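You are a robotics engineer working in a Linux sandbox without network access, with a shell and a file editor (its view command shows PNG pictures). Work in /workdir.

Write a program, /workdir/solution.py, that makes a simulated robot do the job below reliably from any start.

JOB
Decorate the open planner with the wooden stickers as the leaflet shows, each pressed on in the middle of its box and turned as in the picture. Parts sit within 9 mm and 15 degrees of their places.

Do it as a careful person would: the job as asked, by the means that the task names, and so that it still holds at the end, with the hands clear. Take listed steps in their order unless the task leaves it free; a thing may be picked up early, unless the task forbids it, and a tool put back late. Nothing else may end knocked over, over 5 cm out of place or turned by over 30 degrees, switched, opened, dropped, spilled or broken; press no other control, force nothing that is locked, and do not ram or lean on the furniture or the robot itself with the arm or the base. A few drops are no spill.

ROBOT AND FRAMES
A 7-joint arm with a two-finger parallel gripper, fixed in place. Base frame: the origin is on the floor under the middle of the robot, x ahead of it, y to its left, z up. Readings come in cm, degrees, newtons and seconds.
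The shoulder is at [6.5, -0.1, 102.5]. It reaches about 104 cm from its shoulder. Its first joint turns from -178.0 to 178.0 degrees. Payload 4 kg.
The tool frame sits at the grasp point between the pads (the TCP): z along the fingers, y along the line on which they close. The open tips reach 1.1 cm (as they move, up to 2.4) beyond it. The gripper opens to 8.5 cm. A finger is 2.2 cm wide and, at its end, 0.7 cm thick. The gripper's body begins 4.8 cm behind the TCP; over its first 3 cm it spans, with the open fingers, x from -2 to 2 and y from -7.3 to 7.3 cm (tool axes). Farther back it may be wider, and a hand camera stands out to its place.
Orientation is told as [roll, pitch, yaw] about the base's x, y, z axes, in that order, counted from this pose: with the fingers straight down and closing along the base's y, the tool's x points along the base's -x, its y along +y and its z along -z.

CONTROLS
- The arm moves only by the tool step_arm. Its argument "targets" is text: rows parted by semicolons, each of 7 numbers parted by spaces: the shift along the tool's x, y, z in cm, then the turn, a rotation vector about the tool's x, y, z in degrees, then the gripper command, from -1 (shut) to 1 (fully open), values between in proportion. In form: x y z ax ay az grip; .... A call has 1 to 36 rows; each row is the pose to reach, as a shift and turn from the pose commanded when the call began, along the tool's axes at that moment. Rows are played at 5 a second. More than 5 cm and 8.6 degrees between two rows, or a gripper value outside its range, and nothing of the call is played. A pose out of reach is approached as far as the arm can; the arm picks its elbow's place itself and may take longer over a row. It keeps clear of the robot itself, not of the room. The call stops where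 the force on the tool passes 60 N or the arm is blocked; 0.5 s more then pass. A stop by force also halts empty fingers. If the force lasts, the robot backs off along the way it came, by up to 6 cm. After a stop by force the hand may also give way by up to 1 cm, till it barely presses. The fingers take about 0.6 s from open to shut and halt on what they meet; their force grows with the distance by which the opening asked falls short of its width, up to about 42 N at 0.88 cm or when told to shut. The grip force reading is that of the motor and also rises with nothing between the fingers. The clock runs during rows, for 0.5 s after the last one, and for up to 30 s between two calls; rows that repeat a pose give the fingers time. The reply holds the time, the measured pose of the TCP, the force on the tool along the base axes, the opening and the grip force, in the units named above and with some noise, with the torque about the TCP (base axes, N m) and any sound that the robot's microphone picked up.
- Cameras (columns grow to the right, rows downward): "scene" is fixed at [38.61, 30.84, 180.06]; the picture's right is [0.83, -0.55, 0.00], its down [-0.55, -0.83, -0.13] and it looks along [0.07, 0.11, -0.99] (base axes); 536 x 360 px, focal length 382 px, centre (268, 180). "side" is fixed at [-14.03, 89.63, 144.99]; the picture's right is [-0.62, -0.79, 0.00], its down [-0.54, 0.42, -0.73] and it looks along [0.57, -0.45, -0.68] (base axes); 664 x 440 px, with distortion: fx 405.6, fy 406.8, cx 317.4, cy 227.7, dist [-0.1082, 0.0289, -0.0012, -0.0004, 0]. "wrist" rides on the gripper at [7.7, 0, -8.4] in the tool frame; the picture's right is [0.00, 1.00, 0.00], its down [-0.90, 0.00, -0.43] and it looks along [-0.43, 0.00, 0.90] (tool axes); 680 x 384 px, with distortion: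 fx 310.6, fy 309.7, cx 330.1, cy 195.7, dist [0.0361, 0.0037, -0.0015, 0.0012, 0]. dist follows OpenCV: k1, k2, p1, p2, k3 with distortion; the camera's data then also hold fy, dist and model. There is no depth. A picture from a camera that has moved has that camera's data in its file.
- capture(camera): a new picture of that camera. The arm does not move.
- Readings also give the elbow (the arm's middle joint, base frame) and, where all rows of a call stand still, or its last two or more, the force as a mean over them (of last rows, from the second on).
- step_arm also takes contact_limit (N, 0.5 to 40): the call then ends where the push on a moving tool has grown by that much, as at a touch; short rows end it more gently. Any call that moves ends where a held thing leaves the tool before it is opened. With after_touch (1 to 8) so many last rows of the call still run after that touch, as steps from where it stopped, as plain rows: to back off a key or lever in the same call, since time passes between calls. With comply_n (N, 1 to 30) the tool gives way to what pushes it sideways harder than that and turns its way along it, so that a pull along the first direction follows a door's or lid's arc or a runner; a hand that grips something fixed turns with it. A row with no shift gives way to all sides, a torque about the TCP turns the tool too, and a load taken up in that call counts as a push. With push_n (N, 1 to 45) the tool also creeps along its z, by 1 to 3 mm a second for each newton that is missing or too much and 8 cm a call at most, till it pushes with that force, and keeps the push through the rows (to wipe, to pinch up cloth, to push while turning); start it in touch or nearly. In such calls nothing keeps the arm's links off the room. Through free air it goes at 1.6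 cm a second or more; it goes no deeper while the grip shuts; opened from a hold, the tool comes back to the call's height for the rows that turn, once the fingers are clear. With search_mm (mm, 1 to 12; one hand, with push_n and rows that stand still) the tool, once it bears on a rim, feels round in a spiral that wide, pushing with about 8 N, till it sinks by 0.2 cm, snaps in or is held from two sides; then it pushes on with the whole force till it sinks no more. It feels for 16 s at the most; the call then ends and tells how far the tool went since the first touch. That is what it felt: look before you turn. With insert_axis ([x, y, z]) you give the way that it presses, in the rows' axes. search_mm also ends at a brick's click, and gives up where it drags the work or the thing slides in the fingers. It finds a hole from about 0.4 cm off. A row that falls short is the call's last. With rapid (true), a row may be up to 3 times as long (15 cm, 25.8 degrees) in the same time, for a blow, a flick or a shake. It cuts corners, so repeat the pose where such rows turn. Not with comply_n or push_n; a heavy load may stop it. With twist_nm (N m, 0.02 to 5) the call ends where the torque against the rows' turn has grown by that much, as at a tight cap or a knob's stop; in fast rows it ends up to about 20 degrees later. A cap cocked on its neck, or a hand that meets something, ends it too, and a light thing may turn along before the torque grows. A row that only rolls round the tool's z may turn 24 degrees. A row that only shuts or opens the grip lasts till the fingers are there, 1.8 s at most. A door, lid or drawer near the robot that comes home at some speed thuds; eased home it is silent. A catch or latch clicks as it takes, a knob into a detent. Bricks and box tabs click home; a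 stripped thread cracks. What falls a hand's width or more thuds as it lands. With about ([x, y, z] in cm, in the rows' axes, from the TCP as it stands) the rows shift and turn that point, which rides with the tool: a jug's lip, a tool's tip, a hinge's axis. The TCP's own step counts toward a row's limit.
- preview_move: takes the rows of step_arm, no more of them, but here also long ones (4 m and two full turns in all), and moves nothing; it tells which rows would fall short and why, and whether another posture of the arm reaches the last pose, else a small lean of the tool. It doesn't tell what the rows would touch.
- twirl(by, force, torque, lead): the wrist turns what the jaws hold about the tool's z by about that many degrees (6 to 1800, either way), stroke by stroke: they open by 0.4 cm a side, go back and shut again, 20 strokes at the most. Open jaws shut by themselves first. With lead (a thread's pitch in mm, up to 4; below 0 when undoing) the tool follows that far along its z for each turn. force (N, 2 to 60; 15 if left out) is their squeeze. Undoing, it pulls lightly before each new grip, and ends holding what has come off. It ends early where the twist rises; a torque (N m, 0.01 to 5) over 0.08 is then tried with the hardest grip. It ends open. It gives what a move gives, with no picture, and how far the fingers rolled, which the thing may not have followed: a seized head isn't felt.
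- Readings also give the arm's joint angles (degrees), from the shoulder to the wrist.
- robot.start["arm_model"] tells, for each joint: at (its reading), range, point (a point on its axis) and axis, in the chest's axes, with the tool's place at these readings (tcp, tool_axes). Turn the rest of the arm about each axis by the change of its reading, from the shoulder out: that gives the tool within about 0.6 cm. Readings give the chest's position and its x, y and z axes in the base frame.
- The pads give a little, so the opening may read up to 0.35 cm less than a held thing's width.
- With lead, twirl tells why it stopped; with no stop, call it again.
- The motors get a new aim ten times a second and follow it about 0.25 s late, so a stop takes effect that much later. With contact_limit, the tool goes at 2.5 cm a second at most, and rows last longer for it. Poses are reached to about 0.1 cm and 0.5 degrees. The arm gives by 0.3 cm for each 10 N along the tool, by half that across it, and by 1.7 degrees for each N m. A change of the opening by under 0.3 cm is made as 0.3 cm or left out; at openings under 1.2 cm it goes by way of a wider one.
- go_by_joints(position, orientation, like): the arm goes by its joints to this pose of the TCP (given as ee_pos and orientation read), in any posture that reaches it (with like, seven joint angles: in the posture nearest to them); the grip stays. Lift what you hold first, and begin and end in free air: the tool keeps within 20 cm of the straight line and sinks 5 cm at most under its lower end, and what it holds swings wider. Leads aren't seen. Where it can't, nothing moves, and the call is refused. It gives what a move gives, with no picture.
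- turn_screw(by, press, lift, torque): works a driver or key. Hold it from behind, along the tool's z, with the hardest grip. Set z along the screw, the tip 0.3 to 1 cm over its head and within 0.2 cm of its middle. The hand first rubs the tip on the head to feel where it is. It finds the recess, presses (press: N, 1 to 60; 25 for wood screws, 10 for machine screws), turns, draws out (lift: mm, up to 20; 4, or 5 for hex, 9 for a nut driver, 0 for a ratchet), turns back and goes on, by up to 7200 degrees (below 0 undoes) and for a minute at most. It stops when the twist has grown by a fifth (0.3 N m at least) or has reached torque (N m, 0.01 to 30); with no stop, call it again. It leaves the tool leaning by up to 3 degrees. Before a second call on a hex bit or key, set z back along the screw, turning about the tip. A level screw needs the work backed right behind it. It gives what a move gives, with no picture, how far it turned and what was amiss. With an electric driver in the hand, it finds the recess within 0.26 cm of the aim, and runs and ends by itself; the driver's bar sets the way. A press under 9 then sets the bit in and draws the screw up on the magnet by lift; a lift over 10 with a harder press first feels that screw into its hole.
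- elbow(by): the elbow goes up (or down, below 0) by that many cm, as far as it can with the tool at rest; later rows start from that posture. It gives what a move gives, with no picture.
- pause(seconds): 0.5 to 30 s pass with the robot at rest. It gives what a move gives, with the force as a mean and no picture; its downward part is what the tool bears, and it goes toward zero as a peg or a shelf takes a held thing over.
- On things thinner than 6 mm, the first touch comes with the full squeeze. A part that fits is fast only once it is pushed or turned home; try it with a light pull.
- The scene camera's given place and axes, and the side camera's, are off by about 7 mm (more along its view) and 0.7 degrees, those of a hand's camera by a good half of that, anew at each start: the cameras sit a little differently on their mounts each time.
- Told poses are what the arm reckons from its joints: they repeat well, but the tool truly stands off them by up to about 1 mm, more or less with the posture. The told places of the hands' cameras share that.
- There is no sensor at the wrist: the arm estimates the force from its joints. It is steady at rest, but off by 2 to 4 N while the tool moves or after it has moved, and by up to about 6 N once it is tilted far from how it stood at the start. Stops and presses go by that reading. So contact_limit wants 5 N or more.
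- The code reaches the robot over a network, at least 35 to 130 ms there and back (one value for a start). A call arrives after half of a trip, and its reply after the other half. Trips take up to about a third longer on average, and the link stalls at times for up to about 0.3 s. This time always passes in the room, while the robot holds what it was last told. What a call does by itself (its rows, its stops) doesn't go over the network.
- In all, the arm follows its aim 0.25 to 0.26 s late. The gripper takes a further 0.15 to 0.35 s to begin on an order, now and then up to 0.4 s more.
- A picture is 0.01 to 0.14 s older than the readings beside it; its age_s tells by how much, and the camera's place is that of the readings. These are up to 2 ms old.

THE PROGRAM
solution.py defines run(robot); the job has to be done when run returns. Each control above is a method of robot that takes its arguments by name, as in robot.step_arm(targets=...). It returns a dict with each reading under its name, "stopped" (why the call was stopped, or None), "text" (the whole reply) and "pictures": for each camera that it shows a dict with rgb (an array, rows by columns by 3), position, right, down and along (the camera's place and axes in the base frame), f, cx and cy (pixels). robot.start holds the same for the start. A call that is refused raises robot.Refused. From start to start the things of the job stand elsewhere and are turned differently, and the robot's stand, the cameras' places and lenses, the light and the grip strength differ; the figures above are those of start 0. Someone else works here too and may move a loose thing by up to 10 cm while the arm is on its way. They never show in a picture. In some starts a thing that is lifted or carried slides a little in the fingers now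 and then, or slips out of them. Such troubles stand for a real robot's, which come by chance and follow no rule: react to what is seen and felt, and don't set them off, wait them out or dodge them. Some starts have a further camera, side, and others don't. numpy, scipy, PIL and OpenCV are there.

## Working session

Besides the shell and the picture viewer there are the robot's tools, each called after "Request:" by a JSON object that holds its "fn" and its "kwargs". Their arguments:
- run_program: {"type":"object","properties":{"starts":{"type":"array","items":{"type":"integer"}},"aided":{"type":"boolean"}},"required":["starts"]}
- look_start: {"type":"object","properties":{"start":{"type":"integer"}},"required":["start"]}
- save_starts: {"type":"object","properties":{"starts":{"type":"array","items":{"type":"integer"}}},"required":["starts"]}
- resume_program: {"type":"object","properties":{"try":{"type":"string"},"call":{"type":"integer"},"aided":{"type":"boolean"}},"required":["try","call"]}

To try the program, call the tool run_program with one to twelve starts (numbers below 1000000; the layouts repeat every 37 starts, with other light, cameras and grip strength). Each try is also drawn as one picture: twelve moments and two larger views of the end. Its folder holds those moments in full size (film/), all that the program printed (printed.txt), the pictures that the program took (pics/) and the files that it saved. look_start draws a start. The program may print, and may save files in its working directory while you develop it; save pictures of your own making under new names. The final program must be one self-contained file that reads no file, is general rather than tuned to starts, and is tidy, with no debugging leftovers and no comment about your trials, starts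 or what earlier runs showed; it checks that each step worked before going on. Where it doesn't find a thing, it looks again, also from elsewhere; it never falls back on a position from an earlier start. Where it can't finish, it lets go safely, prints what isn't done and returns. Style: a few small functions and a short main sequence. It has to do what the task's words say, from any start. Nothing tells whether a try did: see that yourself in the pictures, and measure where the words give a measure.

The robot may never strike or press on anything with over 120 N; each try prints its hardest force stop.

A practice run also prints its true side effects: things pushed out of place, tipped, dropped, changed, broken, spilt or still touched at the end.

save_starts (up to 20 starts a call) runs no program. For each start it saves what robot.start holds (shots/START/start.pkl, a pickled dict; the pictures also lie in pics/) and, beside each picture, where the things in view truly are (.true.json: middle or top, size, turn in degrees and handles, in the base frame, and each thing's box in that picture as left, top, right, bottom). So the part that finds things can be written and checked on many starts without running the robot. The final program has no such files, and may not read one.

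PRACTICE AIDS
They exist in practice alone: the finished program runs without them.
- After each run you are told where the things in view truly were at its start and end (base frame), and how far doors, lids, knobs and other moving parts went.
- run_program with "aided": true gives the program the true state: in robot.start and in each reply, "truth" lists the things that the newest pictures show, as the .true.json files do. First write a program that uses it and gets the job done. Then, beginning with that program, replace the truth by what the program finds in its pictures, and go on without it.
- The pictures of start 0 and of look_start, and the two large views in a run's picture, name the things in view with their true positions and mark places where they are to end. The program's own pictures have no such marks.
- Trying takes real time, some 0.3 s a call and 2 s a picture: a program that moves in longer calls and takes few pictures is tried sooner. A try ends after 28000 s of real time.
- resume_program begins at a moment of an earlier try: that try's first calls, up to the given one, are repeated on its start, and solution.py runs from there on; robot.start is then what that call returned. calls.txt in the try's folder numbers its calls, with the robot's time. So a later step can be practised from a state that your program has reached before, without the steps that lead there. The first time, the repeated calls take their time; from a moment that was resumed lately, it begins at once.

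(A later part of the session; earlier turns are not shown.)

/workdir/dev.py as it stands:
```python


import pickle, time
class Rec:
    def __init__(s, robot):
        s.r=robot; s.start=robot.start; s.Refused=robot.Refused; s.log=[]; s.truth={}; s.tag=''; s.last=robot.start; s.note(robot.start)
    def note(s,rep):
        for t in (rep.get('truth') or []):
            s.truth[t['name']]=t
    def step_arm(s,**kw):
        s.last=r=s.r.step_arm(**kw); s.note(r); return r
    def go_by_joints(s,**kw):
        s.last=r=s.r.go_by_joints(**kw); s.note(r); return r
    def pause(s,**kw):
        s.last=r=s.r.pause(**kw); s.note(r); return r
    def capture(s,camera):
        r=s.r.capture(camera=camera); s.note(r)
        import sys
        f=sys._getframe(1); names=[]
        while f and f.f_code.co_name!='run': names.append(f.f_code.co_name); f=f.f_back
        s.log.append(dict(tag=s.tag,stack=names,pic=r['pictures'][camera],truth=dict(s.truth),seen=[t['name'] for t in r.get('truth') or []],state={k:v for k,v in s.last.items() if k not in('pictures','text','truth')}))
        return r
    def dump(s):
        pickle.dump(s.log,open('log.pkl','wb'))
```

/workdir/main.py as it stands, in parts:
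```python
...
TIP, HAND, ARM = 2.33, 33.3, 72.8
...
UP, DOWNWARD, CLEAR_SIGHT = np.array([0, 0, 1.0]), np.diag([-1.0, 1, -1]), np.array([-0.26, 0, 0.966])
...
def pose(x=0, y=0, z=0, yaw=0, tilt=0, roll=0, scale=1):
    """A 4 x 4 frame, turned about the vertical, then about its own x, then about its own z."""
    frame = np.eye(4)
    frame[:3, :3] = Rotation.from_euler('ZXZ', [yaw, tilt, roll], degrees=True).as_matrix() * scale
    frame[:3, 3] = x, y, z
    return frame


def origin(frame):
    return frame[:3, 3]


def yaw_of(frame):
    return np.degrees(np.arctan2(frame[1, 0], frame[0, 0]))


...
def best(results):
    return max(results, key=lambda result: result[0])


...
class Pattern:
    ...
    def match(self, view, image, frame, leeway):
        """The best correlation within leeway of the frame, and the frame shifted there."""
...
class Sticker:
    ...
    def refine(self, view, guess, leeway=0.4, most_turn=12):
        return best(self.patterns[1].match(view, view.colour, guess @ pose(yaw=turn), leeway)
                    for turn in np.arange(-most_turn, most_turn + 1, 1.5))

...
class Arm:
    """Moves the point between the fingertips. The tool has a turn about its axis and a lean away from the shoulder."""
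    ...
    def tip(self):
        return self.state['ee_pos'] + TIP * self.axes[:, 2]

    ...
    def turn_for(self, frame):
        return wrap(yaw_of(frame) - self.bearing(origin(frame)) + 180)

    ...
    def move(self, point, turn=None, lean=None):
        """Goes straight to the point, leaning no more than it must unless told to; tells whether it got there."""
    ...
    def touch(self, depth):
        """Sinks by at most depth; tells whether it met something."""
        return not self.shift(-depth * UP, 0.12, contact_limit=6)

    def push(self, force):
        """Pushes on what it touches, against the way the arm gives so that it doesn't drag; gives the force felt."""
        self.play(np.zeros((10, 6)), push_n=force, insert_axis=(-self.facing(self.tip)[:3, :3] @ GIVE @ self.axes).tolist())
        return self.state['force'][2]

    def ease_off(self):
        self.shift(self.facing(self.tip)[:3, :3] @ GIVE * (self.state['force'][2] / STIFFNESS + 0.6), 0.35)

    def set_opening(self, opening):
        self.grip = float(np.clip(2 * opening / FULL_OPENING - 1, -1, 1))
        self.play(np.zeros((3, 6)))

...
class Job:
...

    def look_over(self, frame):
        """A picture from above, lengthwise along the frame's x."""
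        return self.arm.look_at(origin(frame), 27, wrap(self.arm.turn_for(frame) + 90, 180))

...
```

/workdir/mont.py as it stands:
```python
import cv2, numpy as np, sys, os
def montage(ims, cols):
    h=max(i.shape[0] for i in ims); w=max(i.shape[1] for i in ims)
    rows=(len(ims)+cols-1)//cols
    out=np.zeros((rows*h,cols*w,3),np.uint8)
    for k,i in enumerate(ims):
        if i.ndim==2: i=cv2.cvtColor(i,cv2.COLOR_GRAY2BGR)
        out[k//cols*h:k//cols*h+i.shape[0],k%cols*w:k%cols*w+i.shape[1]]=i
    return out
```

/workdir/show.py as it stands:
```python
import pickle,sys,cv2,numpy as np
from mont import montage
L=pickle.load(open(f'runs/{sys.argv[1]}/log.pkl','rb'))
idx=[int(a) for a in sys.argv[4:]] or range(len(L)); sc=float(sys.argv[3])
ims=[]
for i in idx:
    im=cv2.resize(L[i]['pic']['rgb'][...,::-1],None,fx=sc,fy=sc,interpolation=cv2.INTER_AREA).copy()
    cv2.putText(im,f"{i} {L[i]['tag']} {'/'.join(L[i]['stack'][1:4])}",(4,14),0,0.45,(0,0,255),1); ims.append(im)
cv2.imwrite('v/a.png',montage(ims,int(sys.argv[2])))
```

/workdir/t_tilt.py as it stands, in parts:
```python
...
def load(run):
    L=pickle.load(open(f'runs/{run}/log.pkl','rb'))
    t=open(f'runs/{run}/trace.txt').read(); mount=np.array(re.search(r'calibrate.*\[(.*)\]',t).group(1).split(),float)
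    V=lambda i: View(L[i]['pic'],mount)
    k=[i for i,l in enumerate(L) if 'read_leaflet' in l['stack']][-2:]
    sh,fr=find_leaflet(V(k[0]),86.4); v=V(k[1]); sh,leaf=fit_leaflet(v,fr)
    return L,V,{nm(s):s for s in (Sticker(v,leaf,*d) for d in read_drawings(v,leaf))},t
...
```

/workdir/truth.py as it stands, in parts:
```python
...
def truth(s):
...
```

View /workdir/v/a.png

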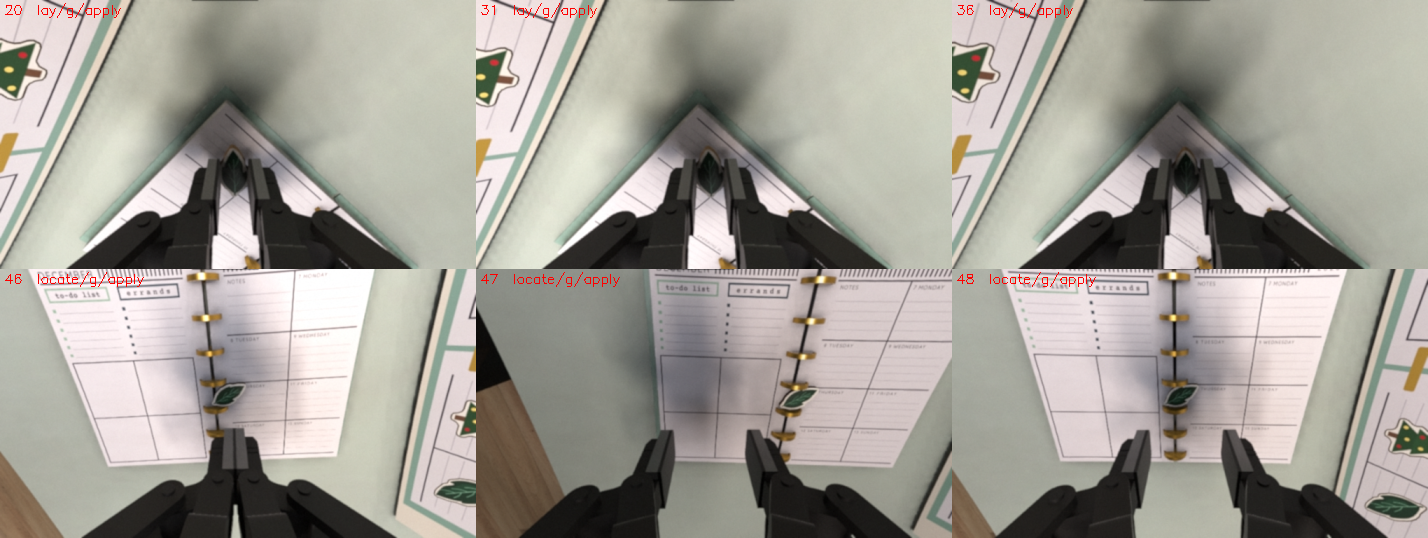

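```bash
cd /workdir && cat > t_hold.py <<'EOF'
import pickle,sys,numpy as np,glob
from main import *
for run in sys.argv[1:]:
    L=pickle.load(open(f'runs/{run}/log.pkl','rb'))
    for i,l in enumerate(L):
        st=l['state']
        if 'lay' in l['stack'] and st['opening']>0.5:
            ax=Rotation.from_euler('xyz',st['orientation'],degrees=True).as_matrix()@DOWNWARD; tip=st['ee_pos']+TIP*ax[:,2]
            k=min(l['truth'],key=lambda k:np.linalg.norm(l['truth'][k]['centre']-tip)+(99 if 'wooden' not in k else 0)); T=l['truth'][k]
            print(run,i,st['t'],k[7:12],((T['centre']-tip)@ax).round(2),T['tilt'],st['opening'],st['finger_force'])
EOF
python t_hold.py 028_start5; python - <<'EOF'
import pickle,glob,numpy as np
for f in sorted(glob.glob('/workdir/runs/*/log.pkl')):
    try: L=pickle.load(open(f,'rb'))
    except Exception as e: continue
    if len(L)<20: continue
    o=[]
    for a,b in zip(L,L[1:]):
        for k in b['truth']:
            if k in a['truth'] and 'wooden' not in k:
                d=np.linalg.norm(np.subtract(a['truth'][k]['centre'],b['truth'][k]['centre']))
                if d>0.9: o.append(f"{k[:9]} {d:.1f}@{b['state']['t']:.0f}")
    print(f[14:26],len(L),o)
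EOF
grep "left the tool" -B1 -A3 runs/028_start1/trace.txt | cut -c1-200; grep "star\|stays.*False\|press.*False" runs/028_start1/trace.txt | cut -c1-160
```

```text
028_start5 20 186.7 leaf  [ 0.15 -0.02 -0.04] 0 1.77 40.4
028_start5 21 192.7 leaf  [ 0.08 -0.02 -0.11] 15 1.77 40.6
028_start5 22 196.5 leaf  [ 0.1  -0.   -0.11] 0 1.77 40.8
028_start5 23 201.4 leaf  [ 0.15 -0.03 -0.14] 0 1.77 40.9
028_start5 31 267.9 leaf  [ 0.05 -0.05 -0.09] 0 1.8 40.9
028_start5 32 273.9 leaf  [ 0.01 -0.01 -0.09] 15 1.77 40.9
028_start5 33 277.7 leaf  [ 0.1  -0.06 -0.08] 0 1.77 40.6
028_start5 36 300.1 leaf  [-0.04 -0.01 -0.15] 1 1.77 41.1
028_start5 37 306.1 leaf  [ 0.    0.   -0.16] 15 1.77 40.6
028_start5 38 309.8 leaf  [-0.01 -0.01 -0.11] 1 1.77 40.9
028_start5 39 314.8 leaf  [-0.03 -0.01 -0.1 ] 1 1.77 41.3
028_start5 40 320.6 leaf  [-0.04 -0.05 -0.07] 15 1.77 41.3
028_start5 41 324.2 leaf  [ 0.02 -0.03 -0.06] 1 1.77 40.9
028_start5 42 329.1 leaf  [ 0.05 -0.09 -0.1 ] 1 1.77 40.5
028_start5 43 334.9 leaf  [-0.04 -0.03 -0.07] 15 1.77 40.7
028_start5 59 429.1 fir t [-0.24 -0.36 -0.1 ] 0 2.31 40.9
028_start5 65 487.0 orang [-0.19 -0.06 -0.03] 0 2.49 40.8
028_start5 73 565.9 llama [-0.59 -0.01 -0.19] 0 3.69 40.5
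028_start5 79 621.8 wrap  [-0.01 -0.02 -0.14] 0 3.12 40.6
028_start5 85 679.5 lilac [-0.01  0.   -0.13] 0 2.52 40.7
028_start5 91 735.3 mint  [ 0.23 -0.17 -0.11] 1 2.52 40.7
028_start5 97 798.7 robin [-0.03 -0.29 -0.13] 0 2.91 40.8
028_start5 103 856.5 amber [-0.08  0.14 -0.07] 0 2.91 41.5
028_start5 109 912.3 holly [ 0.06  0.41 -0.03] 0 2.52 40.1
028_start5 115 966.7 star  [ 0.06 -0.02 -0.1 ] 0 2.67 40.3
004_start30/ 20 []
005_start30/ 28 []
260 #28 pick (orang) -> <-0.0 -0.0 0.00 -85> o2.48 bel <11.6 67.7 76.26 -45> true [11.6, 67.7, 77.3] -44.0 0
266 #28 play () -> False o0.0stopped in row 4: the held thing left the tool; the commanded pose is now the measured one
266 #28 move ([39.9, 34.4, 77.2] 76.34) -> False o0.0 at [34.0, 41.4, 77.2] j [45.5, 43.9, -16.5, 94.4, 16.5, 43.7, 39.5]
267 #28 lay (orang <-0.0 -0.0 0.00 -85>) -> None o0.0 bel <34.0 41.4 77.18 14> true [32.0, 44.3, 75.4] 14.0 0
272 #30 locate (orang) -> view o0.0 bel <32.0 44.3 75.66 13> true [32.0, 44.3, 75.4] 14.0 0
--
1289 #146 inspect () -> None o8.53leaf:True<-0.0 0.0 0.45 -0> fir :True<0.1 -0.0 0.45 -0> oran:True<-0.0 -0.0 0.45 -0> llam:True<0.0 -0.0 0.45 -3> wrap:True<-0.1 -0.1 0.45 -3> lila:True<0.0 -0.0 0.45 
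1302 #146 play () -> False o0.0stopped in row 7: the held thing left the tool; the commanded pose is now the measured one
85 #14 search ((leaf fir t orang llama wrap  lilac mint  robin amber holly star)) -> True o8.53
500 #52 stays (lilac) -> False o1.28 bel <33.2 36.6 75.61 27> true [33.3, 36.7, 75.5] 29.0 5
1104 #128 locate (star) -> view o0.0 bel <54.2 26.5 76.22 174> true [54.3, 26.6, 76.0] -42.0 0
1104 #128 plan_grasp (star) -> (<-0.1 0.0 0.00 70> 2.69) o0.0
1116 #128 pick (star) -> <-0.1 0.0 0.00 70> o2.72 bel <54.2 26.5 76.22 174> true [54.3, 26.5, 77.3] -42.0 0
1130 #129 lay (star <-0.1 0.0 0.00 70>) -> None o3.69 bel <46.4 50.1 75.25 27> true [46.5, 50.1, 75.4] 171.0 0
1135 #131 locate (star) -> view o3.69 bel <46.4 50.2 75.76 27> true [46.5, 50.1, 75.4] 171.0 0
1156 #131 press (star) -> True o0.0 bel <46.4 50.2 75.76 27> true [46.5, 50.1, 75.4] 171.0 0
1157 #132 stays (star) -> True o0.0 bel <46.4 50.3 75.64 27> true [46.5, 50.1, 75.4] 171.0 0
1167 #133 inspect () -> None o8.53leaf:True<-0.0 0.0 0.45 0> fir :True<0.1 -0.0 0.45 0> oran:True<-0.0 -0.0 0.45 2> llam:True<0.0 -0.0 0.45 -3> wrap:True<-0.1 -
1289 #146 inspect () -> None o8.53leaf:True<-0.0 0.0 0.45 -0> fir :True<0.1 -0.0 0.45 -0> oran:True<-0.0 -0.0 0.45 -0> llam:True<0.0 -0.0 0.45 -3> wrap:True<-0.Traceback (most recent call last):
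  File "<stdin>", line 11, in <module>
KeyError: 'state'
```

```bash
cd /workdir && python - <<'EOF'
import pickle,glob,numpy as np
for f in sorted(glob.glob('/workdir/runs/*/log.pkl')):
    try: L=pickle.load(open(f,'rb'))
    except Exception as e: continue
    if len(L)<40 or 'state' not in L[0]: continue
    o=[]
    for a,b in zip(L,L[1:]):
        for k in b['truth']:
            if k in a['truth']:
                d=np.linalg.norm(np.subtract(a['truth'][k]['centre'],b['truth'][k]['centre']))
                if d>0.9 and 'wooden' not in k: o.append(f"{k[:9]} {d:.1f}@{b['state']['t']:.0f}")
    print(f[14:26],len(L),o)
EOF
awk '$1>=470 && $1<=640' runs/028_start1/trace.txt | cut -c1-170;  awk '$1>=1160' runs/028_start1/trace.txt | cut -c1-400
```

```text
013_start24/ 138 ['long stic 10.0@84', 'long stic 9.8@403']
014_start26/ 74 []
015_start0/l 73 ['long stic 6.1@247', 'long stic 6.1@635']
015_start10/ 73 ['long stic 5.8@217', 'long stic 6.1@675']
015_start36/ 73 ['long stic 5.8@211', 'long stic 6.1@625']
018_start30/ 79 []
019_start2/l 139 ['long stic 2.0@198', 'long stic 1.9@794', 'open plan 16.0@956', 'open plan 1.2@958']
022_start30/ 77 []
022_start36/ 138 ['long stic 6.0@236', 'open plan 1.2@830', 'long stic 6.1@856']
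023_start3/l 83 ['long stic 5.8@279']
023_start30/ 135 ['open plan 1.1@713']
028_start1/l 149 []
028_start5/l 165 ['open plan 1.5@359', 'open plan 2.4@391', 'open plan 15.5@1277', 'open plan 1.5@1280', 'open plan 1.0@1284']
477 #51 touch (1.20) -> True o0.0 z 75.70
479 push force [-0.3, -2.2, 22.0] at [33.24 36.58 75.65] None
485 #51 touch (1.20) -> True o0.0 z 75.73
487 push force [-0.2, 0.7, 8.5] at [33.28 36.61 75.71] None
489 #51 press (lilac) -> True o0.0 bel <33.2 36.6 75.61 27> true [33.4, 36.8, 76.0] 26.0 0
494 #52 touch (2) -> True o0.0 z 75.71
497 push force [1.1, -1.2, 9.1] at [33.21 36.69 75.69] None
500 #52 stays (lilac) -> False o1.28 bel <33.2 36.6 75.61 27> true [33.3, 36.7, 75.5] 29.0 5
502 #53 locate (lilac) -> None o1.28 bel <33.2 36.6 75.61 27> true [26.3, 36.6, 81.5] 38.0 18
507 #54 see_board ([33.2, 36.6, 75.2]) -> None o8.48
527 #57 see_board ([60.5, 19.3, 75.2]) -> B<57.7 18.6 74.79 -38> o8.48
548 #60 see_board ([16.3, 56.9, 75.2]) -> B<14.7 59.6 74.79 -40> o8.48
569 #62 see_board ([41.0, 41.1, 75.2]) -> None o8.48
590 #65 see_board ([63.9, 3.2, 75.2]) -> B<57.7 18.6 74.79 -37> o8.48
614 #68 see_board ([-0.1, 57.7, 75.2]) -> B<14.7 59.6 74.79 -40> o8.48
638 #71 see_board ([64.4, 31.7, 75.2]) -> B<57.7 18.6 74.79 -38> o8.48
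WEAK mint flower 0.69 #78 <11.8 56.5 76.24 -49>
WEAK mint flower 0.74 #80 <11.8 56.5 76.24 -49>
1167 #133 check_planner (view) -> True o8.53<41.0 41.1 75.19 27>
1167 #133 inspect () -> None o8.53leaf:True<-0.0 0.0 0.45 0> fir :True<0.1 -0.0 0.45 0> oran:True<-0.0 -0.0 0.45 2> llam:True<0.0 -0.0 0.45 -3> wrap:True<-0.1 -0.1 0.45 -2> lila:False<-9.6 26.2 1.05 -22> mint:False<-15.1 27.3 1.01 -75> robi:True<0.1 -0.1 0.45 0> ambe:True<0.0 -0.0 0.45 0> holl:True<-0.0 -0.0 0.45 0> star:True<0.1 0.1 0.45 0>
1175 #135 locate (lilac) -> view o8.53 bel <12.8 56.1 76.72 5> true [12.9, 56.1, 76.5] 5.0 0
1175 #135 plan_grasp (lilac) -> (<-0.1 0.1 0.00 -140> 2.43) o8.53
1187 #135 touch (1.50) -> True o3.64 z 76.24
1190 #135 pick (lilac) -> <-0.1 0.1 0.00 -140> o2.52 bel <12.8 56.1 76.72 5> true [12.9, 56.1, 77.2] 4.0 0
1194 #136 check_planner (view) -> True o2.52<41.0 41.1 75.19 27>
1198 #136 touch (1.20) -> True o2.52 z 75.29
1201 #136 lay (lilac <-0.1 0.1 0.00 -140>) -> None o3.48 bel <33.3 36.8 75.29 27> true [33.3, 36.6, 75.4] 27.0 0
1205 #138 locate (lilac) -> view o3.48 bel <33.3 36.6 75.64 27> true [33.3, 36.6, 75.4] 27.0 0
1205 #138 check_planner (view) -> True o3.48<41.0 41.1 75.19 27>
1213 #138 touch (1.20) -> True o0.0 z 75.74
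1216 push force [0.6, -3.0, 21.5] at [33.27 36.66 75.7 ] None
1222 #138 touch (1.20) -> True o0.0 z 75.73
1224 push force [2.3, 0.1, 8.1] at [33.23 36.66 75.71] None
1226 #138 press (lilac) -> True o0.0 bel <33.3 36.6 75.64 27> true [33.4, 36.6, 75.4] 27.0 0
1227 #139 stays (lilac) -> True o0.0 bel <33.3 36.6 75.64 27> true [33.4, 36.6, 75.4] 27.0 0
WEAK mint flower 0.76 #140 <11.7 56.6 76.24 -49>
1235 #141 locate (mint ) -> view o0.0 bel <11.7 56.7 76.31 -49> true [11.7, 56.6, 76.0] -49.0 0
1235 #141 plan_grasp (mint ) -> (<0.1 0.1 0.00 -65> 2.48) o0.0
1245 #141 touch (1.50) -> True o3.69 z 75.76
1248 #141 pick (mint ) -> <0.1 0.1 0.00 -65> o2.52 bel <11.7 56.7 76.31 -49> true [11.6, 56.6, 77.3] -50.0 0
1254 #142 check_planner (view) -> True o2.52<41.0 41.1 75.19 27>
1257 #142 touch (1.20) -> True o2.52 z 75.26
1260 #142 lay (mint  <0.1 0.1 0.00 -65>) -> None o3.52 bel <37.7 38.8 75.26 27> true [37.7, 38.8, 75.4] 28.0 0
1264 #144 locate (mint ) -> view o3.52 bel <37.7 38.8 75.66 27> true [37.7, 38.8, 75.4] 28.0 0
1264 #144 check_planner (view) -> True o3.52<41.0 41.1 75.19 27>
1272 #144 touch (1.20) -> True o0.0 z 75.71
1274 push force [1.1, -1.3, 20.5] at [37.76 38.8  75.67] None
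1280 #144 touch (1.20) -> True o0.0 z 75.71
1283 push force [1.7, -1.9, 10.4] at [37.71 38.77 75.69] None
1284 #144 press (mint ) -> True o0.0 bel <37.7 38.8 75.66 27> true [37.7, 38.8, 75.4] 28.0 0
1285 #145 stays (mint ) -> True o0.0 bel <37.7 38.8 75.64 27> true [37.7, 38.8, 75.4] 28.0 0
1289 #146 check_planner (view) -> True o8.53<41.0 41.2 75.19 27>
1289 #146 inspect () -> None o8.53leaf:True<-0.0 0.0 0.45 -0> fir :True<0.1 -0.0 0.45 -0> oran:True<-0.0 -0.0 0.45 -0> llam:True<0.0 -0.0 0.45 -3> wrap:True<-0.1 -0.1 0.45 -3> lila:True<0.0 -0.0 0.45 -0> mint:True<0.0 -0.1 0.45 -0> robi:True<0.1 -0.1 0.45 -0> ambe:True<0.0 -0.0 0.45 -0> holl:True<-0.0 -0.0 0.45 -0> star:True<0.1 0.1 0.45 -0>
1302 #146 play () -> False o0.0stopped in row 7: the held thing left the tool; the commanded pose is now the measured one
```

```bash
cd /workdir && python show.py 028_start1 2 1 50 51 52 53; awk '$2>=468 && $2<=503' runs/028_start1/calls.txt | tr '\n' ';'; cat x_glue2.py
```

```text
223 472.8 s step_arm;224 473.9 s step_arm;225 476.6 s step_arm;226 479.2 s step_arm;227 481.2 s step_arm;228 482.1 s step_arm;229 484.8 s step_arm;230 487.4 s step_arm;231 488.8 s step_arm;232 489.9 s step_arm;233 490.0 s capture;234 491.1 s step_arm;235 494.1 s step_arm;236 496.7 s step_arm;237 498.8 s step_arm;238 500.0 s step_arm;239 500.8 s step_arm;240 502.1 s step_arm;241 502.2 s capture;
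import re
def rel(rec,s):
    T=rec.truth[f'wooden {nm(s)} sticker']; P=rec.truth['open planner']
    return np.array(T['centre'][:2]), into(pose(*P['centre'],P['yaw']),T['centre'])[:2]
def snd(arm):
    m=[l for l in arm.state['text'].split('\n') if re.search('sound|heard|microph',l)]
    if m: print(m)
def cycle(job,s,F,n,sign):
    arm=job.arm; rec=arm.robot
    T=rec.truth[f'wooden {nm(s)} sticker']; s.frame=pose(*T['centre'],T['yaw']); top=job.level(origin(s.frame),THICKNESS)
    if F:
        arm.move(top+0.8*UP); arm.touch(1.3); way=-arm.facing(top)[:3,:3]@[0.3,0,0.954]
        arm.play(np.zeros((n, 6)), push_n=F, insert_axis=(way @ arm.axes).tolist()); snd(arm)
        arm.shift(-(F/13+0.8)*way, 0.4); snd(arm)
    r=origin(s.frame)-origin(job.planner); a=np.degrees(np.arctan2(r[1],r[0]))+(0 if sign>0 else 180)
    h=pose(*origin(s.frame),a); y=into(h,outof(s.frame,s.outline))[:,1]; h=h@pose(0,y.min()-0.7-0.3)
    arm.move(job.level(arm.tip,1.5)); arm.move(job.level(origin(h),1.5),wrap(arm.turn_for(h),180)); arm.move(job.level(origin(h),0.5)); arm.touch(1); z=arm.tip[2]; arm.shift(0.12*UP,1)
    a0,r0=rel(rec,s); o=''
    for k in range(3):
        arm.shift(h[:3,1]*(0.6 if k==0 else 0.35),0.04); snd(arm); a1,r1=rel(rec,s); o+=f' {np.linalg.norm(a1-a0):.1f}/{np.linalg.norm(r1-r0):.1f}'
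    print(F,n,f'dz {arm.tip[2]-z:.2f}',o)
    arm.shift(-h[:3,1]*0.5,0.3); arm.shift(2*UP,1)
def real_run(rec):
    job=Job(rec); job.calibrate(); job.read_leaflet(); job.search(job.stickers)
    s=next(s for s in job.stickers if nm(s)=='wrap presents'); Job.press=lambda self,s:True; job.apply(s); job.arm.set_opening(0)
    for i,(F,n) in enumerate([(0,0),(6,10),(12,10),(20,10),(35,10),(35,30),(0,0),(6,30),(12,30),(20,30),(35,10),(35,10),(44,30),(12,10),(35,5),(35,5),(20,10),(20,10)]): cycle(job,s,F,n,(-1)**i)
```

View /workdir/v/a.png

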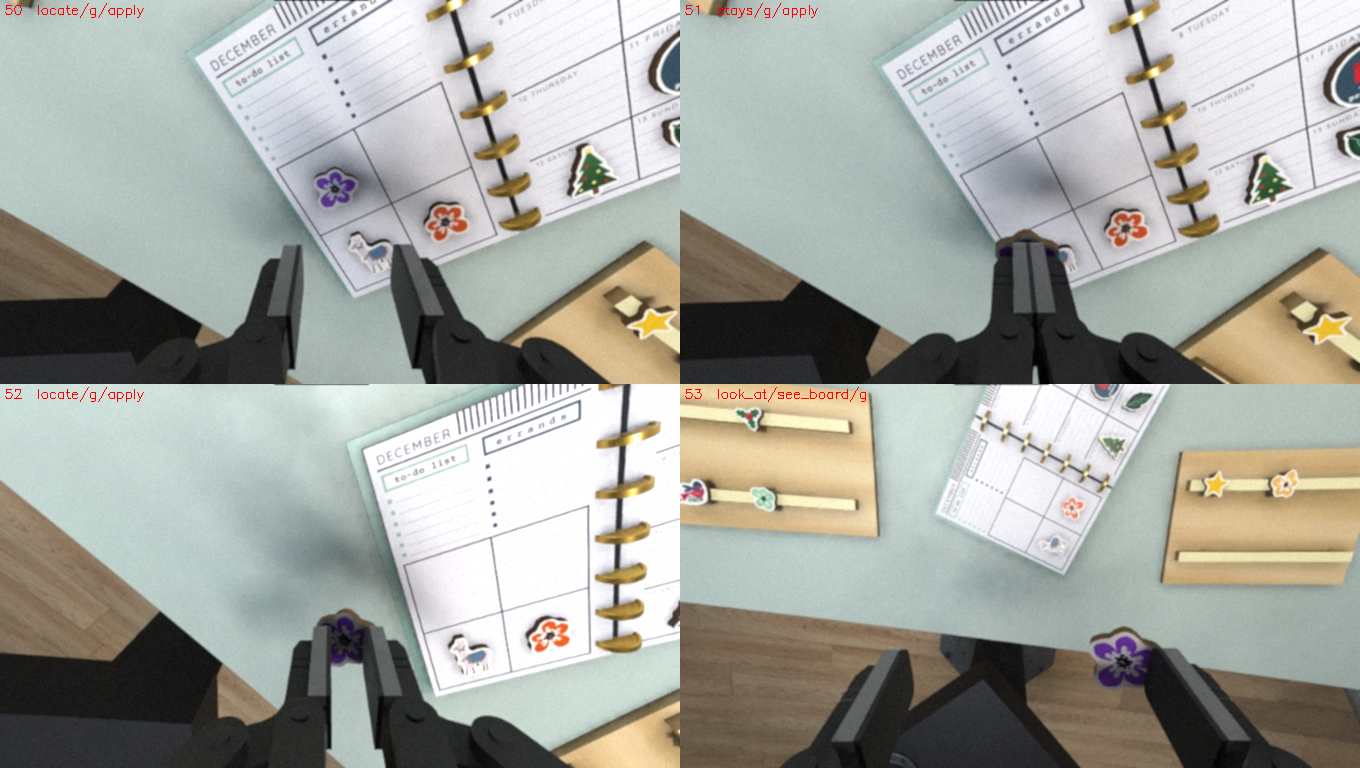

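```bash
cd /workdir && cat > x_cling.py <<'EOF'

def tr(rec,k='lilac flower'):
    return rec.truth[f'wooden {k} sticker']
def mk(robot):
    rec=Rec(robot); arm=Arm.__new__(Arm); arm.robot=rec; arm.state=robot.start; arm.grip=-1; arm.mount=np.zeros(6); arm.shoulder=np.array([6.5,-0.1,102.5]); return rec,arm
def run(robot):
    rec,arm=mk(robot)
    def sh(tag): T=tr(rec); print(tag,'tip',arm.tip.round(2),'s',T['centre'],T['yaw'],T['tilt'],'F',arm.state['force'],'o',arm.state['opening'])
    top=np.array([33.2,36.6,75.64])
    arm.move(top+0.7*UP); arm.touch(1.2); sh('touch'); arm.push(20); sh('push'); arm.ease_off(); sh('off'); arm.move(top+0.7*UP); sh('up')
    arm.touch(1.2); sh('touch'); arm.push(9); sh('push'); arm.ease_off(); sh('off'); arm.move(top+2*UP); sh('up')
    arm.move(top+0.7*UP); arm.touch(1.2); arm.push(9); sh('push')
    for o in (1.3,2.5,4.2): arm.set_opening(o); sh('open')
    arm.ease_off(); arm.move(top+2*UP); sh('up')
EOF
cat main.py dev.py x_cling.py > solution.py
```

```text
(no output)
```

Request:
{"fn": "resume_program", "kwargs": {"try": "028_start1", "call": 223, "aided": true}}

```text
start 1: the program ran to its end; ended at 503 s after 17 calls; force stops 0; side effects: wk lilac flower is still touched; picture: runs/029_start1/film.png
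truly, at the start (base frame, cm): open planner middle [41.0, 41.1, 75.2], turned 27.0 degrees; wooden robin sticker middle [6.2, 61.2, 76.0], turned -33.0 degrees; wooden mint flower sticker middle [11.9, 56.2, 76.0], turned -49.0 degrees; wooden fir tree sticker middle [17.9, 51.5, 76.0], turned -36.0 degrees; wooden orange flower sticker middle [11.8, 67.5, 76.0], turned -45.0 degrees; wooden holly sticker middle [17.3, 62.4, 76.0], turned -30.0 degrees; wooden llama sticker middle [23.2, 57.8, 76.0], turned -43.0 degrees; wooden leaf sticker middle [49.0, 19.8, 76.0], turned -30.0 degrees; wooden wrap presents sticker middle [55.0, 15.3, 76.0], turned -46.0 degrees; wooden lilac flower sticker middle [61.0, 10.7, 76.0], turned -33.0 degrees; wooden star sticker middle [54.2, 26.6, 76.0], turned -42.0 degrees; wooden amber flower sticker middle [60.0, 22.0, 76.0], turned -27.0 degrees; short sticker board middle [57.5, 18.6, 74.9], turned -37.0 degrees; sticker leaflet middle [64.7, 61.0, 87.3], turned -54.0 degrees
truly, at the end (base frame, cm): open planner middle [41.0, 41.1, 75.2], turned 27.0 degrees; wooden robin sticker middle [6.1, 61.4, 76.0], turned -33.0 degrees; wooden mint flower sticker middle [11.9, 56.5, 76.0], turned -49.0 degrees; wooden fir tree sticker middle [47.5, 37.3, 75.4], turned 27.0 degrees; wooden orange flower sticker middle [40.0, 34.3, 75.4], turned 27.0 degrees; wooden holly sticker middle [17.2, 62.6, 76.0], turned -30.0 degrees; wooden llama sticker middle [35.6, 32.1, 75.4], turned 24.0 degrees; wooden leaf sticker middle [51.9, 39.3, 75.4], turned 26.0 degrees; wooden wrap presents sticker middle [50.1, 42.8, 75.4], turned 25.0 degrees; wooden lilac flower sticker middle [35.5, 36.5, 77.5], turned 30.0 degrees; wooden star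 sticker middle [54.3, 26.6, 76.0], turned -42.0 degrees; wooden amber flower sticker middle [60.1, 22.0, 76.0], turned -27.0 degrees; long sticker board middle [14.7, 59.6, 74.9], turned -40.0 degrees; short sticker board middle [57.6, 18.7, 74.9], turned -37.0 degrees; sticker leaflet middle [64.7, 61.0, 87.3], turned -54.0 degrees
touch tip [33.23 36.59 75.73] s [33.3, 36.6, 75.4] 27.0 0 F [-0.3, -1.8, 0.7] o 0.0
push tip [33.24 36.58 75.68] s [33.3, 36.6, 75.4] 27.0 0 F [-1.2, -2.3, 22.6] o 0.0
off tip [33.43 36.78 76.73] s [33.3, 36.6, 75.4] 27.0 0 F [-1.9, -0.8, -1.5] o 0.0
up tip [33.13 36.65 76.3 ] s [33.3, 36.6, 75.4] 27.0 0 F [-0.4, -0.5, 0.0] o 0.0
touch tip [33.16 36.66 75.72] s [33.3, 36.6, 75.4] 27.0 0 F [-0.6, -0.2, 1.5] o 0.0
push tip [33.17 36.66 75.7 ] s [33.3, 36.6, 75.4] 27.0 0 F [-2.1, -0.7, 10.5] o 0.0
off tip [33.4  36.83 76.55] s [33.3, 36.6, 75.4] 27.0 0 F [-1.9, -2.0, 0.1] o 0.0
up tip [33.17 36.6  77.68] s [33.3, 36.6, 75.4] 27.0 0 F [0.7, -1.6, 0.4] o 0.0
push tip [33.17 36.66 75.69] s [33.3, 36.6, 75.4] 27.0 0 F [0.0, -2.3, 10.0] o 0.0
open tip [33.17 36.64 75.75] s [34.0, 36.6, 75.4] 27.0 0 F [0.6, -1.7, 2.3] o 1.28
open tip [33.17 36.65 75.7 ] s [34.6, 36.6, 75.4] 30.0 0 F [0.3, -1.8, 2.8] o 2.48
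open tip [33.17 36.65 75.69] s [35.5, 36.6, 75.6] 30.0 0 F [0.1, -1.8, 1.0] o 4.2
up tip [33.17 36.61 77.68] s [35.5, 36.5, 77.5] 30.0 0 F [1.1, -1.2, -1.4] o 4.2
```

```bash
cd /workdir && cat > x_cling.py <<'EOF'

def tr(rec,k='lilac flower'):
    return rec.truth[f'wooden {k} sticker']
def mk(robot):
    rec=Rec(robot); arm=Arm.__new__(Arm); arm.robot=rec; arm.state=robot.start; arm.grip=-1; arm.mount=np.zeros(6); arm.shoulder=np.array([6.5,-0.1,102.5]); return rec,arm
def run(robot):
    rec,arm=mk(robot); rng=np.random.default_rng(0)
    def sh(tag): T=tr(rec); print(' ',tag,'s',T['centre'],T['yaw'],T['tilt'],'F',arm.state['force'][2],'o',arm.state['opening'],end='')
    turn0=arm.turn_for(arm.frame)
    for name,op,F in (('shut9',0,9),('shut20',0,20),('open9',1.2,9),('open20',1.2,20),('touch',0,0)):
        n=0
        for i in range(30):
            arm.set_opening(op) if i==0 else None
            top=np.array([*tr(rec)['centre'][:2]+rng.uniform(-0.1,0.1,2),75.64])
            arm.move(top+0.6*UP,turn0+rng.uniform(-8,8)); arm.touch(1.1)
            if F: arm.push(F)
            arm.ease_off()
            for k in range(3):
                if tr(rec)['centre'][2]<75.65: break
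                n+=1; sh(f'{name} {i} cling'); arm.touch(1.5); arm.push(15); arm.grip=2*(op+1.3)/8.5-1; arm.push(15); sh('opened'); arm.ease_off(); sh('up'); print(); arm.set_opening(op)
        print(name,n,tr(rec)['centre'],tr(rec)['yaw'])
EOF
cat main.py dev.py x_cling.py > solution.py
```

```text
(no output)
```

Request:
{"fn": "resume_program", "kwargs": {"try": "028_start1", "call": 223, "aided": true}}

```text
start 1: the program ran to its end; ended at 1642 s after 620 calls; force stops 0; side effects: none; picture: runs/030_start1/film.png
truly, at the start (base frame, cm): open planner middle [41.0, 41.1, 75.2], turned 27.0 degrees; wooden robin sticker middle [6.2, 61.2, 76.0], turned -33.0 degrees; wooden mint flower sticker middle [11.9, 56.2, 76.0], turned -49.0 degrees; wooden fir tree sticker middle [17.9, 51.5, 76.0], turned -36.0 degrees; wooden orange flower sticker middle [11.8, 67.5, 76.0], turned -45.0 degrees; wooden holly sticker middle [17.3, 62.4, 76.0], turned -30.0 degrees; wooden llama sticker middle [23.2, 57.8, 76.0], turned -43.0 degrees; wooden leaf sticker middle [49.0, 19.8, 76.0], turned -30.0 degrees; wooden wrap presents sticker middle [55.0, 15.3, 76.0], turned -46.0 degrees; wooden lilac flower sticker middle [61.0, 10.7, 76.0], turned -33.0 degrees; wooden star sticker middle [54.2, 26.6, 76.0], turned -42.0 degrees; wooden amber flower sticker middle [60.0, 22.0, 76.0], turned -27.0 degrees; short sticker board middle [57.5, 18.6, 74.9], turned -37.0 degrees; sticker leaflet middle [64.7, 61.0, 87.3], turned -54.0 degrees
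truly, at the end (base frame, cm): open planner middle [40.6, 41.1, 75.2], turned 26.0 degrees; wooden robin sticker middle [6.1, 61.4, 76.0], turned -33.0 degrees; wooden mint flower sticker middle [11.9, 56.5, 76.0], turned -49.0 degrees; wooden fir tree sticker middle [47.0, 37.3, 75.4], turned 26.0 degrees; wooden orange flower sticker middle [39.5, 34.3, 75.4], turned 27.0 degrees; wooden holly sticker middle [17.2, 62.6, 76.0], turned -30.0 degrees; wooden llama sticker middle [35.1, 32.2, 75.4], turned 23.0 degrees; wooden leaf sticker middle [51.5, 39.3, 75.4], turned 25.0 degrees; wooden wrap presents sticker middle [49.7, 42.8, 75.4], turned 24.0 degrees; wooden lilac flower sticker middle [33.8, 38.6, 75.4], turned 26.0 degrees; wooden star sticker middle [54.3, 26.6, 76.0], turned -42.0 degrees; wooden amber flower sticker middle [60.1, 22.0, 76.0], turned -27.0 degrees; long sticker board middle [14.7, 59.6, 74.9], turned -40.0 degrees; short sticker board middle [57.6, 18.7, 74.9], turned -37.0 degrees; sticker leaflet middle [64.7, 61.0, 87.3], turned -54.0 degrees
  shut9 13 cling s [33.5, 36.8, 76.2] 26.0 0 F 0.1 o 0.0  opened s [33.5, 36.8, 75.4] 26.0 0 F 15.4 o 0.84  up s [33.5, 36.8, 75.4] 26.0 0 F -1.2 o 1.36
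shut9 1 [33.5, 36.8, 75.4] 26.0
  shut20 1 cling s [33.6, 37.0, 76.4] 26.0 0 F -0.8 o 0.0  opened s [33.6, 37.0, 75.4] 26.0 0 F 15.7 o 0.92  up s [33.6, 37.0, 75.4] 26.0 0 F -0.3 o 1.28
shut20 1 [33.7, 37.1, 75.4] 26.0
  open9 2 cling s [33.8, 37.4, 76.2] 26.0 8 F -1.1 o 1.2  opened s [33.8, 37.3, 75.4] 26.0 0 F 14.9 o 2.92  up s [33.4, 37.3, 75.4] 25.0 0 F -0.8 o 2.48
  open9 22 cling s [33.6, 37.7, 75.9] 24.0 19 F -1.4 o 1.16  opened s [33.4, 37.6, 75.4] 24.0 0 F 13.6 o 2.52  up s [33.7, 37.8, 76.3] 24.0 0 F 0.2 o 2.52
  open9 22 cling s [33.7, 37.8, 76.3] 24.0 0 F 0.2 o 2.52  opened s [33.5, 37.8, 75.4] 26.0 0 F 16.8 o 2.52  up s [33.7, 37.8, 75.4] 26.0 0 F 0.0 o 2.56
  open9 27 cling s [33.9, 38.0, 76.2] 26.0 0 F -0.2 o 1.16  opened s [34.0, 37.9, 75.4] 26.0 1 F 13.4 o 2.28  up s [34.0, 37.9, 75.4] 26.0 0 F -0.6 o 2.48
open9 4 [34.0, 37.9, 75.4] 26.0
  open20 14 cling s [34.2, 38.2, 76.3] 26.0 1 F -0.3 o 1.16  opened s [34.2, 38.2, 75.4] 26.0 1 F 15.8 o 2.44  up s [34.2, 38.1, 75.4] 26.0 2 F 1.8 o 2.16
  open20 24 cling s [33.9, 38.5, 76.5] 26.0 0 F -0.5 o 1.16  opened s [34.0, 38.4, 75.4] 26.0 0 F 15.8 o 3.32  up s [33.7, 38.3, 75.4] 25.0 0 F -0.5 o 2.52
open20 2 [33.7, 38.4, 75.4] 25.0
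  touch 29 cling s [33.8, 38.6, 76.0] 26.0 9 F -0.8 o 0.0  opened s [33.8, 38.6, 75.4] 26.0 0 F 13.9 o 0.92  up s [33.8, 38.6, 75.4] 26.0 0 F 0.5 o 1.24
touch 1 [33.8, 38.6, 75.4] 26.0
```

```bash
cd /workdir && cat > t_sym.py <<'EOF'
from t_tilt import *
import collections
for run in sys.argv[1:]:
    L,V,S,t=load(run); out=collections.defaultdict(list)
    for i,l in enumerate(L):
        if l['stack'][1:2]==['locate'] or 'look_over' in l['stack'] and 'search' in l['stack'] or l['stack'][:2]==['look','locate']:
            v=None
            for k,s in S.items():
                n=f'wooden {k} sticker'; T=l['truth'].get(n)
                if n not in l['seen'] or T['tilt']>3 or not ('flower' in k or k in('star','leaf','holly')): continue
                st=l['state']
                if 'locate' in l['stack'] and np.hypot(*np.subtract(T['centre'],st['ee_pos'])[:2])>8: continue
                v=v or V(i); f=pose(*T['centre'][:2],T['centre'][2]+0.22,T['yaw'])
                a=s.refine(v,f)[0]; b=max(s.refine(v,f@pose(yaw=y))[0] for y in range(36,330,24))
                if a>0.7: out[k].append((a,a-b))
    print(run,' '.join(f"{k[:4]}:{np.median([a for a,_ in o]):.2f} d[{min(d for _,d in o):.2f},{np.median([d for _,d in o]):.2f}]" for k,o in out.items()))
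EOF
python t_sym.py 028_start5 028_start1 015_start0 015_start10 022_start30 023_start3 022_start36
```

```text
028_start5 leaf:0.93 d[0.10,0.16] lila:0.95 d[0.29,0.31] ambe:0.96 d[0.36,0.39] star:0.96 d[-0.02,0.00] oran:0.96 d[0.35,0.37] mint:0.90 d[0.20,0.28] holl:0.97 d[0.11,0.13]
028_start1 leaf:0.96 d[0.14,0.15] lila:0.95 d[0.29,0.32] ambe:0.96 d[0.34,0.40] star:0.98 d[-0.01,-0.00] oran:0.96 d[0.36,0.39] mint:0.89 d[0.23,0.31] holl:0.97 d[0.12,0.15]
015_start0 leaf:0.94 d[0.19,0.24] holl:0.96 d[0.16,0.18] mint:0.91 d[0.29,0.30] oran:0.93 d[0.27,0.35] lila:0.94 d[0.28,0.32] ambe:0.95 d[0.32,0.40] star:0.97 d[-0.01,-0.00]
015_start10 leaf:0.95 d[0.14,0.17] mint:0.91 d[0.26,0.30] oran:0.96 d[0.34,0.36] holl:0.97 d[0.11,0.13] lila:0.95 d[0.30,0.31] ambe:0.97 d[0.37,0.41] star:0.98 d[-0.01,-0.01]
022_start30 leaf:0.95 d[0.21,0.23] mint:0.89 d[0.24,0.32] oran:0.96 d[0.37,0.40] holl:0.97 d[0.15,0.18] lila:0.95 d[0.29,0.31] ambe:0.96 d[0.40,0.41] star:0.97 d[-0.02,-0.01]
023_start3 leaf:0.94 d[0.21,0.25] mint:0.90 d[0.23,0.31] oran:0.95 d[0.36,0.38] holl:0.96 d[0.14,0.19] lila:0.94 d[0.29,0.31] ambe:0.96 d[0.35,0.38] star:0.97 d[-0.01,-0.00]
022_start36 leaf:0.95 d[0.11,0.19] mint:0.92 d[0.24,0.30] oran:0.96 d[0.35,0.38] holl:0.97 d[0.13,0.15] lila:0.94 d[0.28,0.31] ambe:0.94 d[0.37,0.42] star:0.97 d[-0.02,-0.00]
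```

```bash
cd /workdir && cat > t_star.py <<'EOF'
from t_tilt import *
for run in sys.argv[1:]:
    L,V,S,t=load(run); s=S['star']
    B=re.findall(r'#(\d+) see_board .*B<(\S+) (\S+) (\S+) (\S+)>',t)[0]; print(B)
    i=int(B[0]); v=V(i); print(L[i]['stack'],L[i]['truth']['wooden star sticker'])
    for h in (76.3,75.1):
        guess=pose(float(B[1]),float(B[2]),h,float(B[4]))
        matches = [s.patterns[0].match(v, v.colour, guess @ pose(yaw=turn), 16) for turn in range(-30, 330, 10)]
        print([f'{m[0]:.2f}' for m in matches])
        for some in (matches[:7],matches):
            sc,f=s.refine(v,best(some)[1]); print(round(sc,3),origin(f).round(1),yaw_of(f))
EOF
python t_star.py 028_start5 028_start1
```

```text
('10', '62.1', '13.3', '74.89', '-45')
['look', 'look_at', 'look_over', 'search', 'g'] {'name': 'wooden star sticker', 'centre': [59.8, 21.6, 76.0], 'size': [2.8, 2.8, 0.4], 'yaw': -50.0, 'tilt': 0, 'foot_top_z': [75.8, 76.3]}
['0.50', '0.57', '0.89', '0.85', '0.53', '0.51', '0.50', '0.50', '0.51', '0.82', '0.90', '0.57', '0.50', '0.50', '0.50', '0.51', '0.76', '0.94', '0.64', '0.50', '0.49', '0.50', '0.50', '0.70', '0.95', '0.72', '0.50', '0.49', '0.49', '0.50', '0.60', '0.88', '0.79', '0.50', '0.50', '0.50']
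0.942 [59.9 21.7 76.3] -50.50000000000001
0.939 [59.8 21.5 76.3] 165.00000000000003
['0.52', '0.60', '0.88', '0.88', '0.57', '0.51', '0.52', '0.52', '0.53', '0.86', '0.88', '0.61', '0.52', '0.51', '0.52', '0.52', '0.78', '0.93', '0.68', '0.52', '0.51', '0.51', '0.52', '0.73', '0.92', '0.75', '0.51', '0.51', '0.51', '0.52', '0.63', '0.91', '0.82', '0.51', '0.51', '0.51']
0.95 [59.5 21.9 75.1] -50.50000000000001
0.95 [59.4 21.8 75.1] 93.49999999999999
('10', '57.6', '18.6', '74.79', '-37')
['look', 'look_at', 'look_over', 'search', 'g'] {'name': 'wooden star sticker', 'centre': [54.2, 26.6, 76.0], 'size': [2.8, 2.8, 0.4], 'yaw': -42.0, 'tilt': 0, 'foot_top_z': [75.8, 76.3]}
['0.48', '0.60', '0.87', '0.85', '0.60', '0.47', '0.52', '0.48', '0.55', '0.85', '0.93', '0.63', '0.47', '0.47', '0.47', '0.55', '0.78', '0.95', '0.70', '0.48', '0.47', '0.47', '0.50', '0.71', '0.94', '0.77', '0.52', '0.48', '0.48', '0.48', '0.66', '0.96', '0.80', '0.56', '0.48', '0.48']
0.968 [54.2 26.6 76.3] -42.5
0.969 [54.2 26.5 76.3] -114.00000000000003
['0.48', '0.61', '0.91', '0.85', '0.60', '0.49', '0.51', '0.48', '0.57', '0.85', '0.90', '0.65', '0.48', '0.47', '0.48', '0.54', '0.78', '0.93', '0.69', '0.49', '0.47', '0.48', '0.51', '0.71', '0.92', '0.76', '0.53', '0.48', '0.48', '0.48', '0.66', '0.95', '0.81', '0.57', '0.49', '0.48']
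0.965 [53.8 26.7 75.1] -42.5
0.97 [53.8 26.6 75.1] -114.00000000000003
```

```bash
cd /workdir && cat > t_star.py <<'EOF'
from t_tilt import *
for run,ii,f in (('028_start5',(113,114),pose(59.5,21.9,76.3,-50.5)),('028_start1',(126,127),pose(54.2,26.6,76.3,-42.5))):
    L,V,S,t=load(run); s=S['star']
    for i in ii:
      v=V(i); print(L[i]['stack'])
      for h in (76.3,75.1):
        guess=pose(*origin(f)[:2],h,yaw_of(f))
        matches = [s.patterns[0].match(v, v.colour, guess @ pose(yaw=turn), 3) for turn in range(-30, 330, 10)]
        print([(round(sc,3),origin(g).round(1).tolist(),round(yaw_of(g))) for sc,g in (s.refine(v,best(some)[1]) for some in (matches[:7],matches))])
EOF
python t_star.py; python show.py 028_start5 2 1 113 114
```

```text
['look', 'locate', 'g', 'apply']
[(0.96, [59.7, 21.7, 76.3], -50), (0.955, [59.8, 21.6, 76.3], -122)]
[(0.947, [60.0, 21.0, 75.1], -50), (0.938, [60.1, 20.9, 75.1], -122)]
['look', 'locate', 'g', 'apply']
[(0.959, [59.7, 21.8, 76.3], -50), (0.959, [59.7, 21.8, 76.3], -50)]
[(0.947, [59.5, 21.3, 75.1], -50), (0.947, [59.5, 21.3, 75.1], -50)]
['look', 'locate', 'g', 'apply']
[(0.968, [54.2, 26.6, 76.3], -42), (0.968, [54.2, 26.6, 76.3], -42)]
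[(0.956, [54.5, 25.8, 75.1], -42), (0.953, [54.5, 25.7, 75.1], -114)]
['look', 'locate', 'g', 'apply']
[(0.957, [54.3, 26.6, 76.3], -42), (0.951, [54.3, 26.5, 76.3], -114)]
[(0.934, [54.0, 26.2, 75.1], -42), (0.934, [54.0, 26.2, 75.1], -42)]
```

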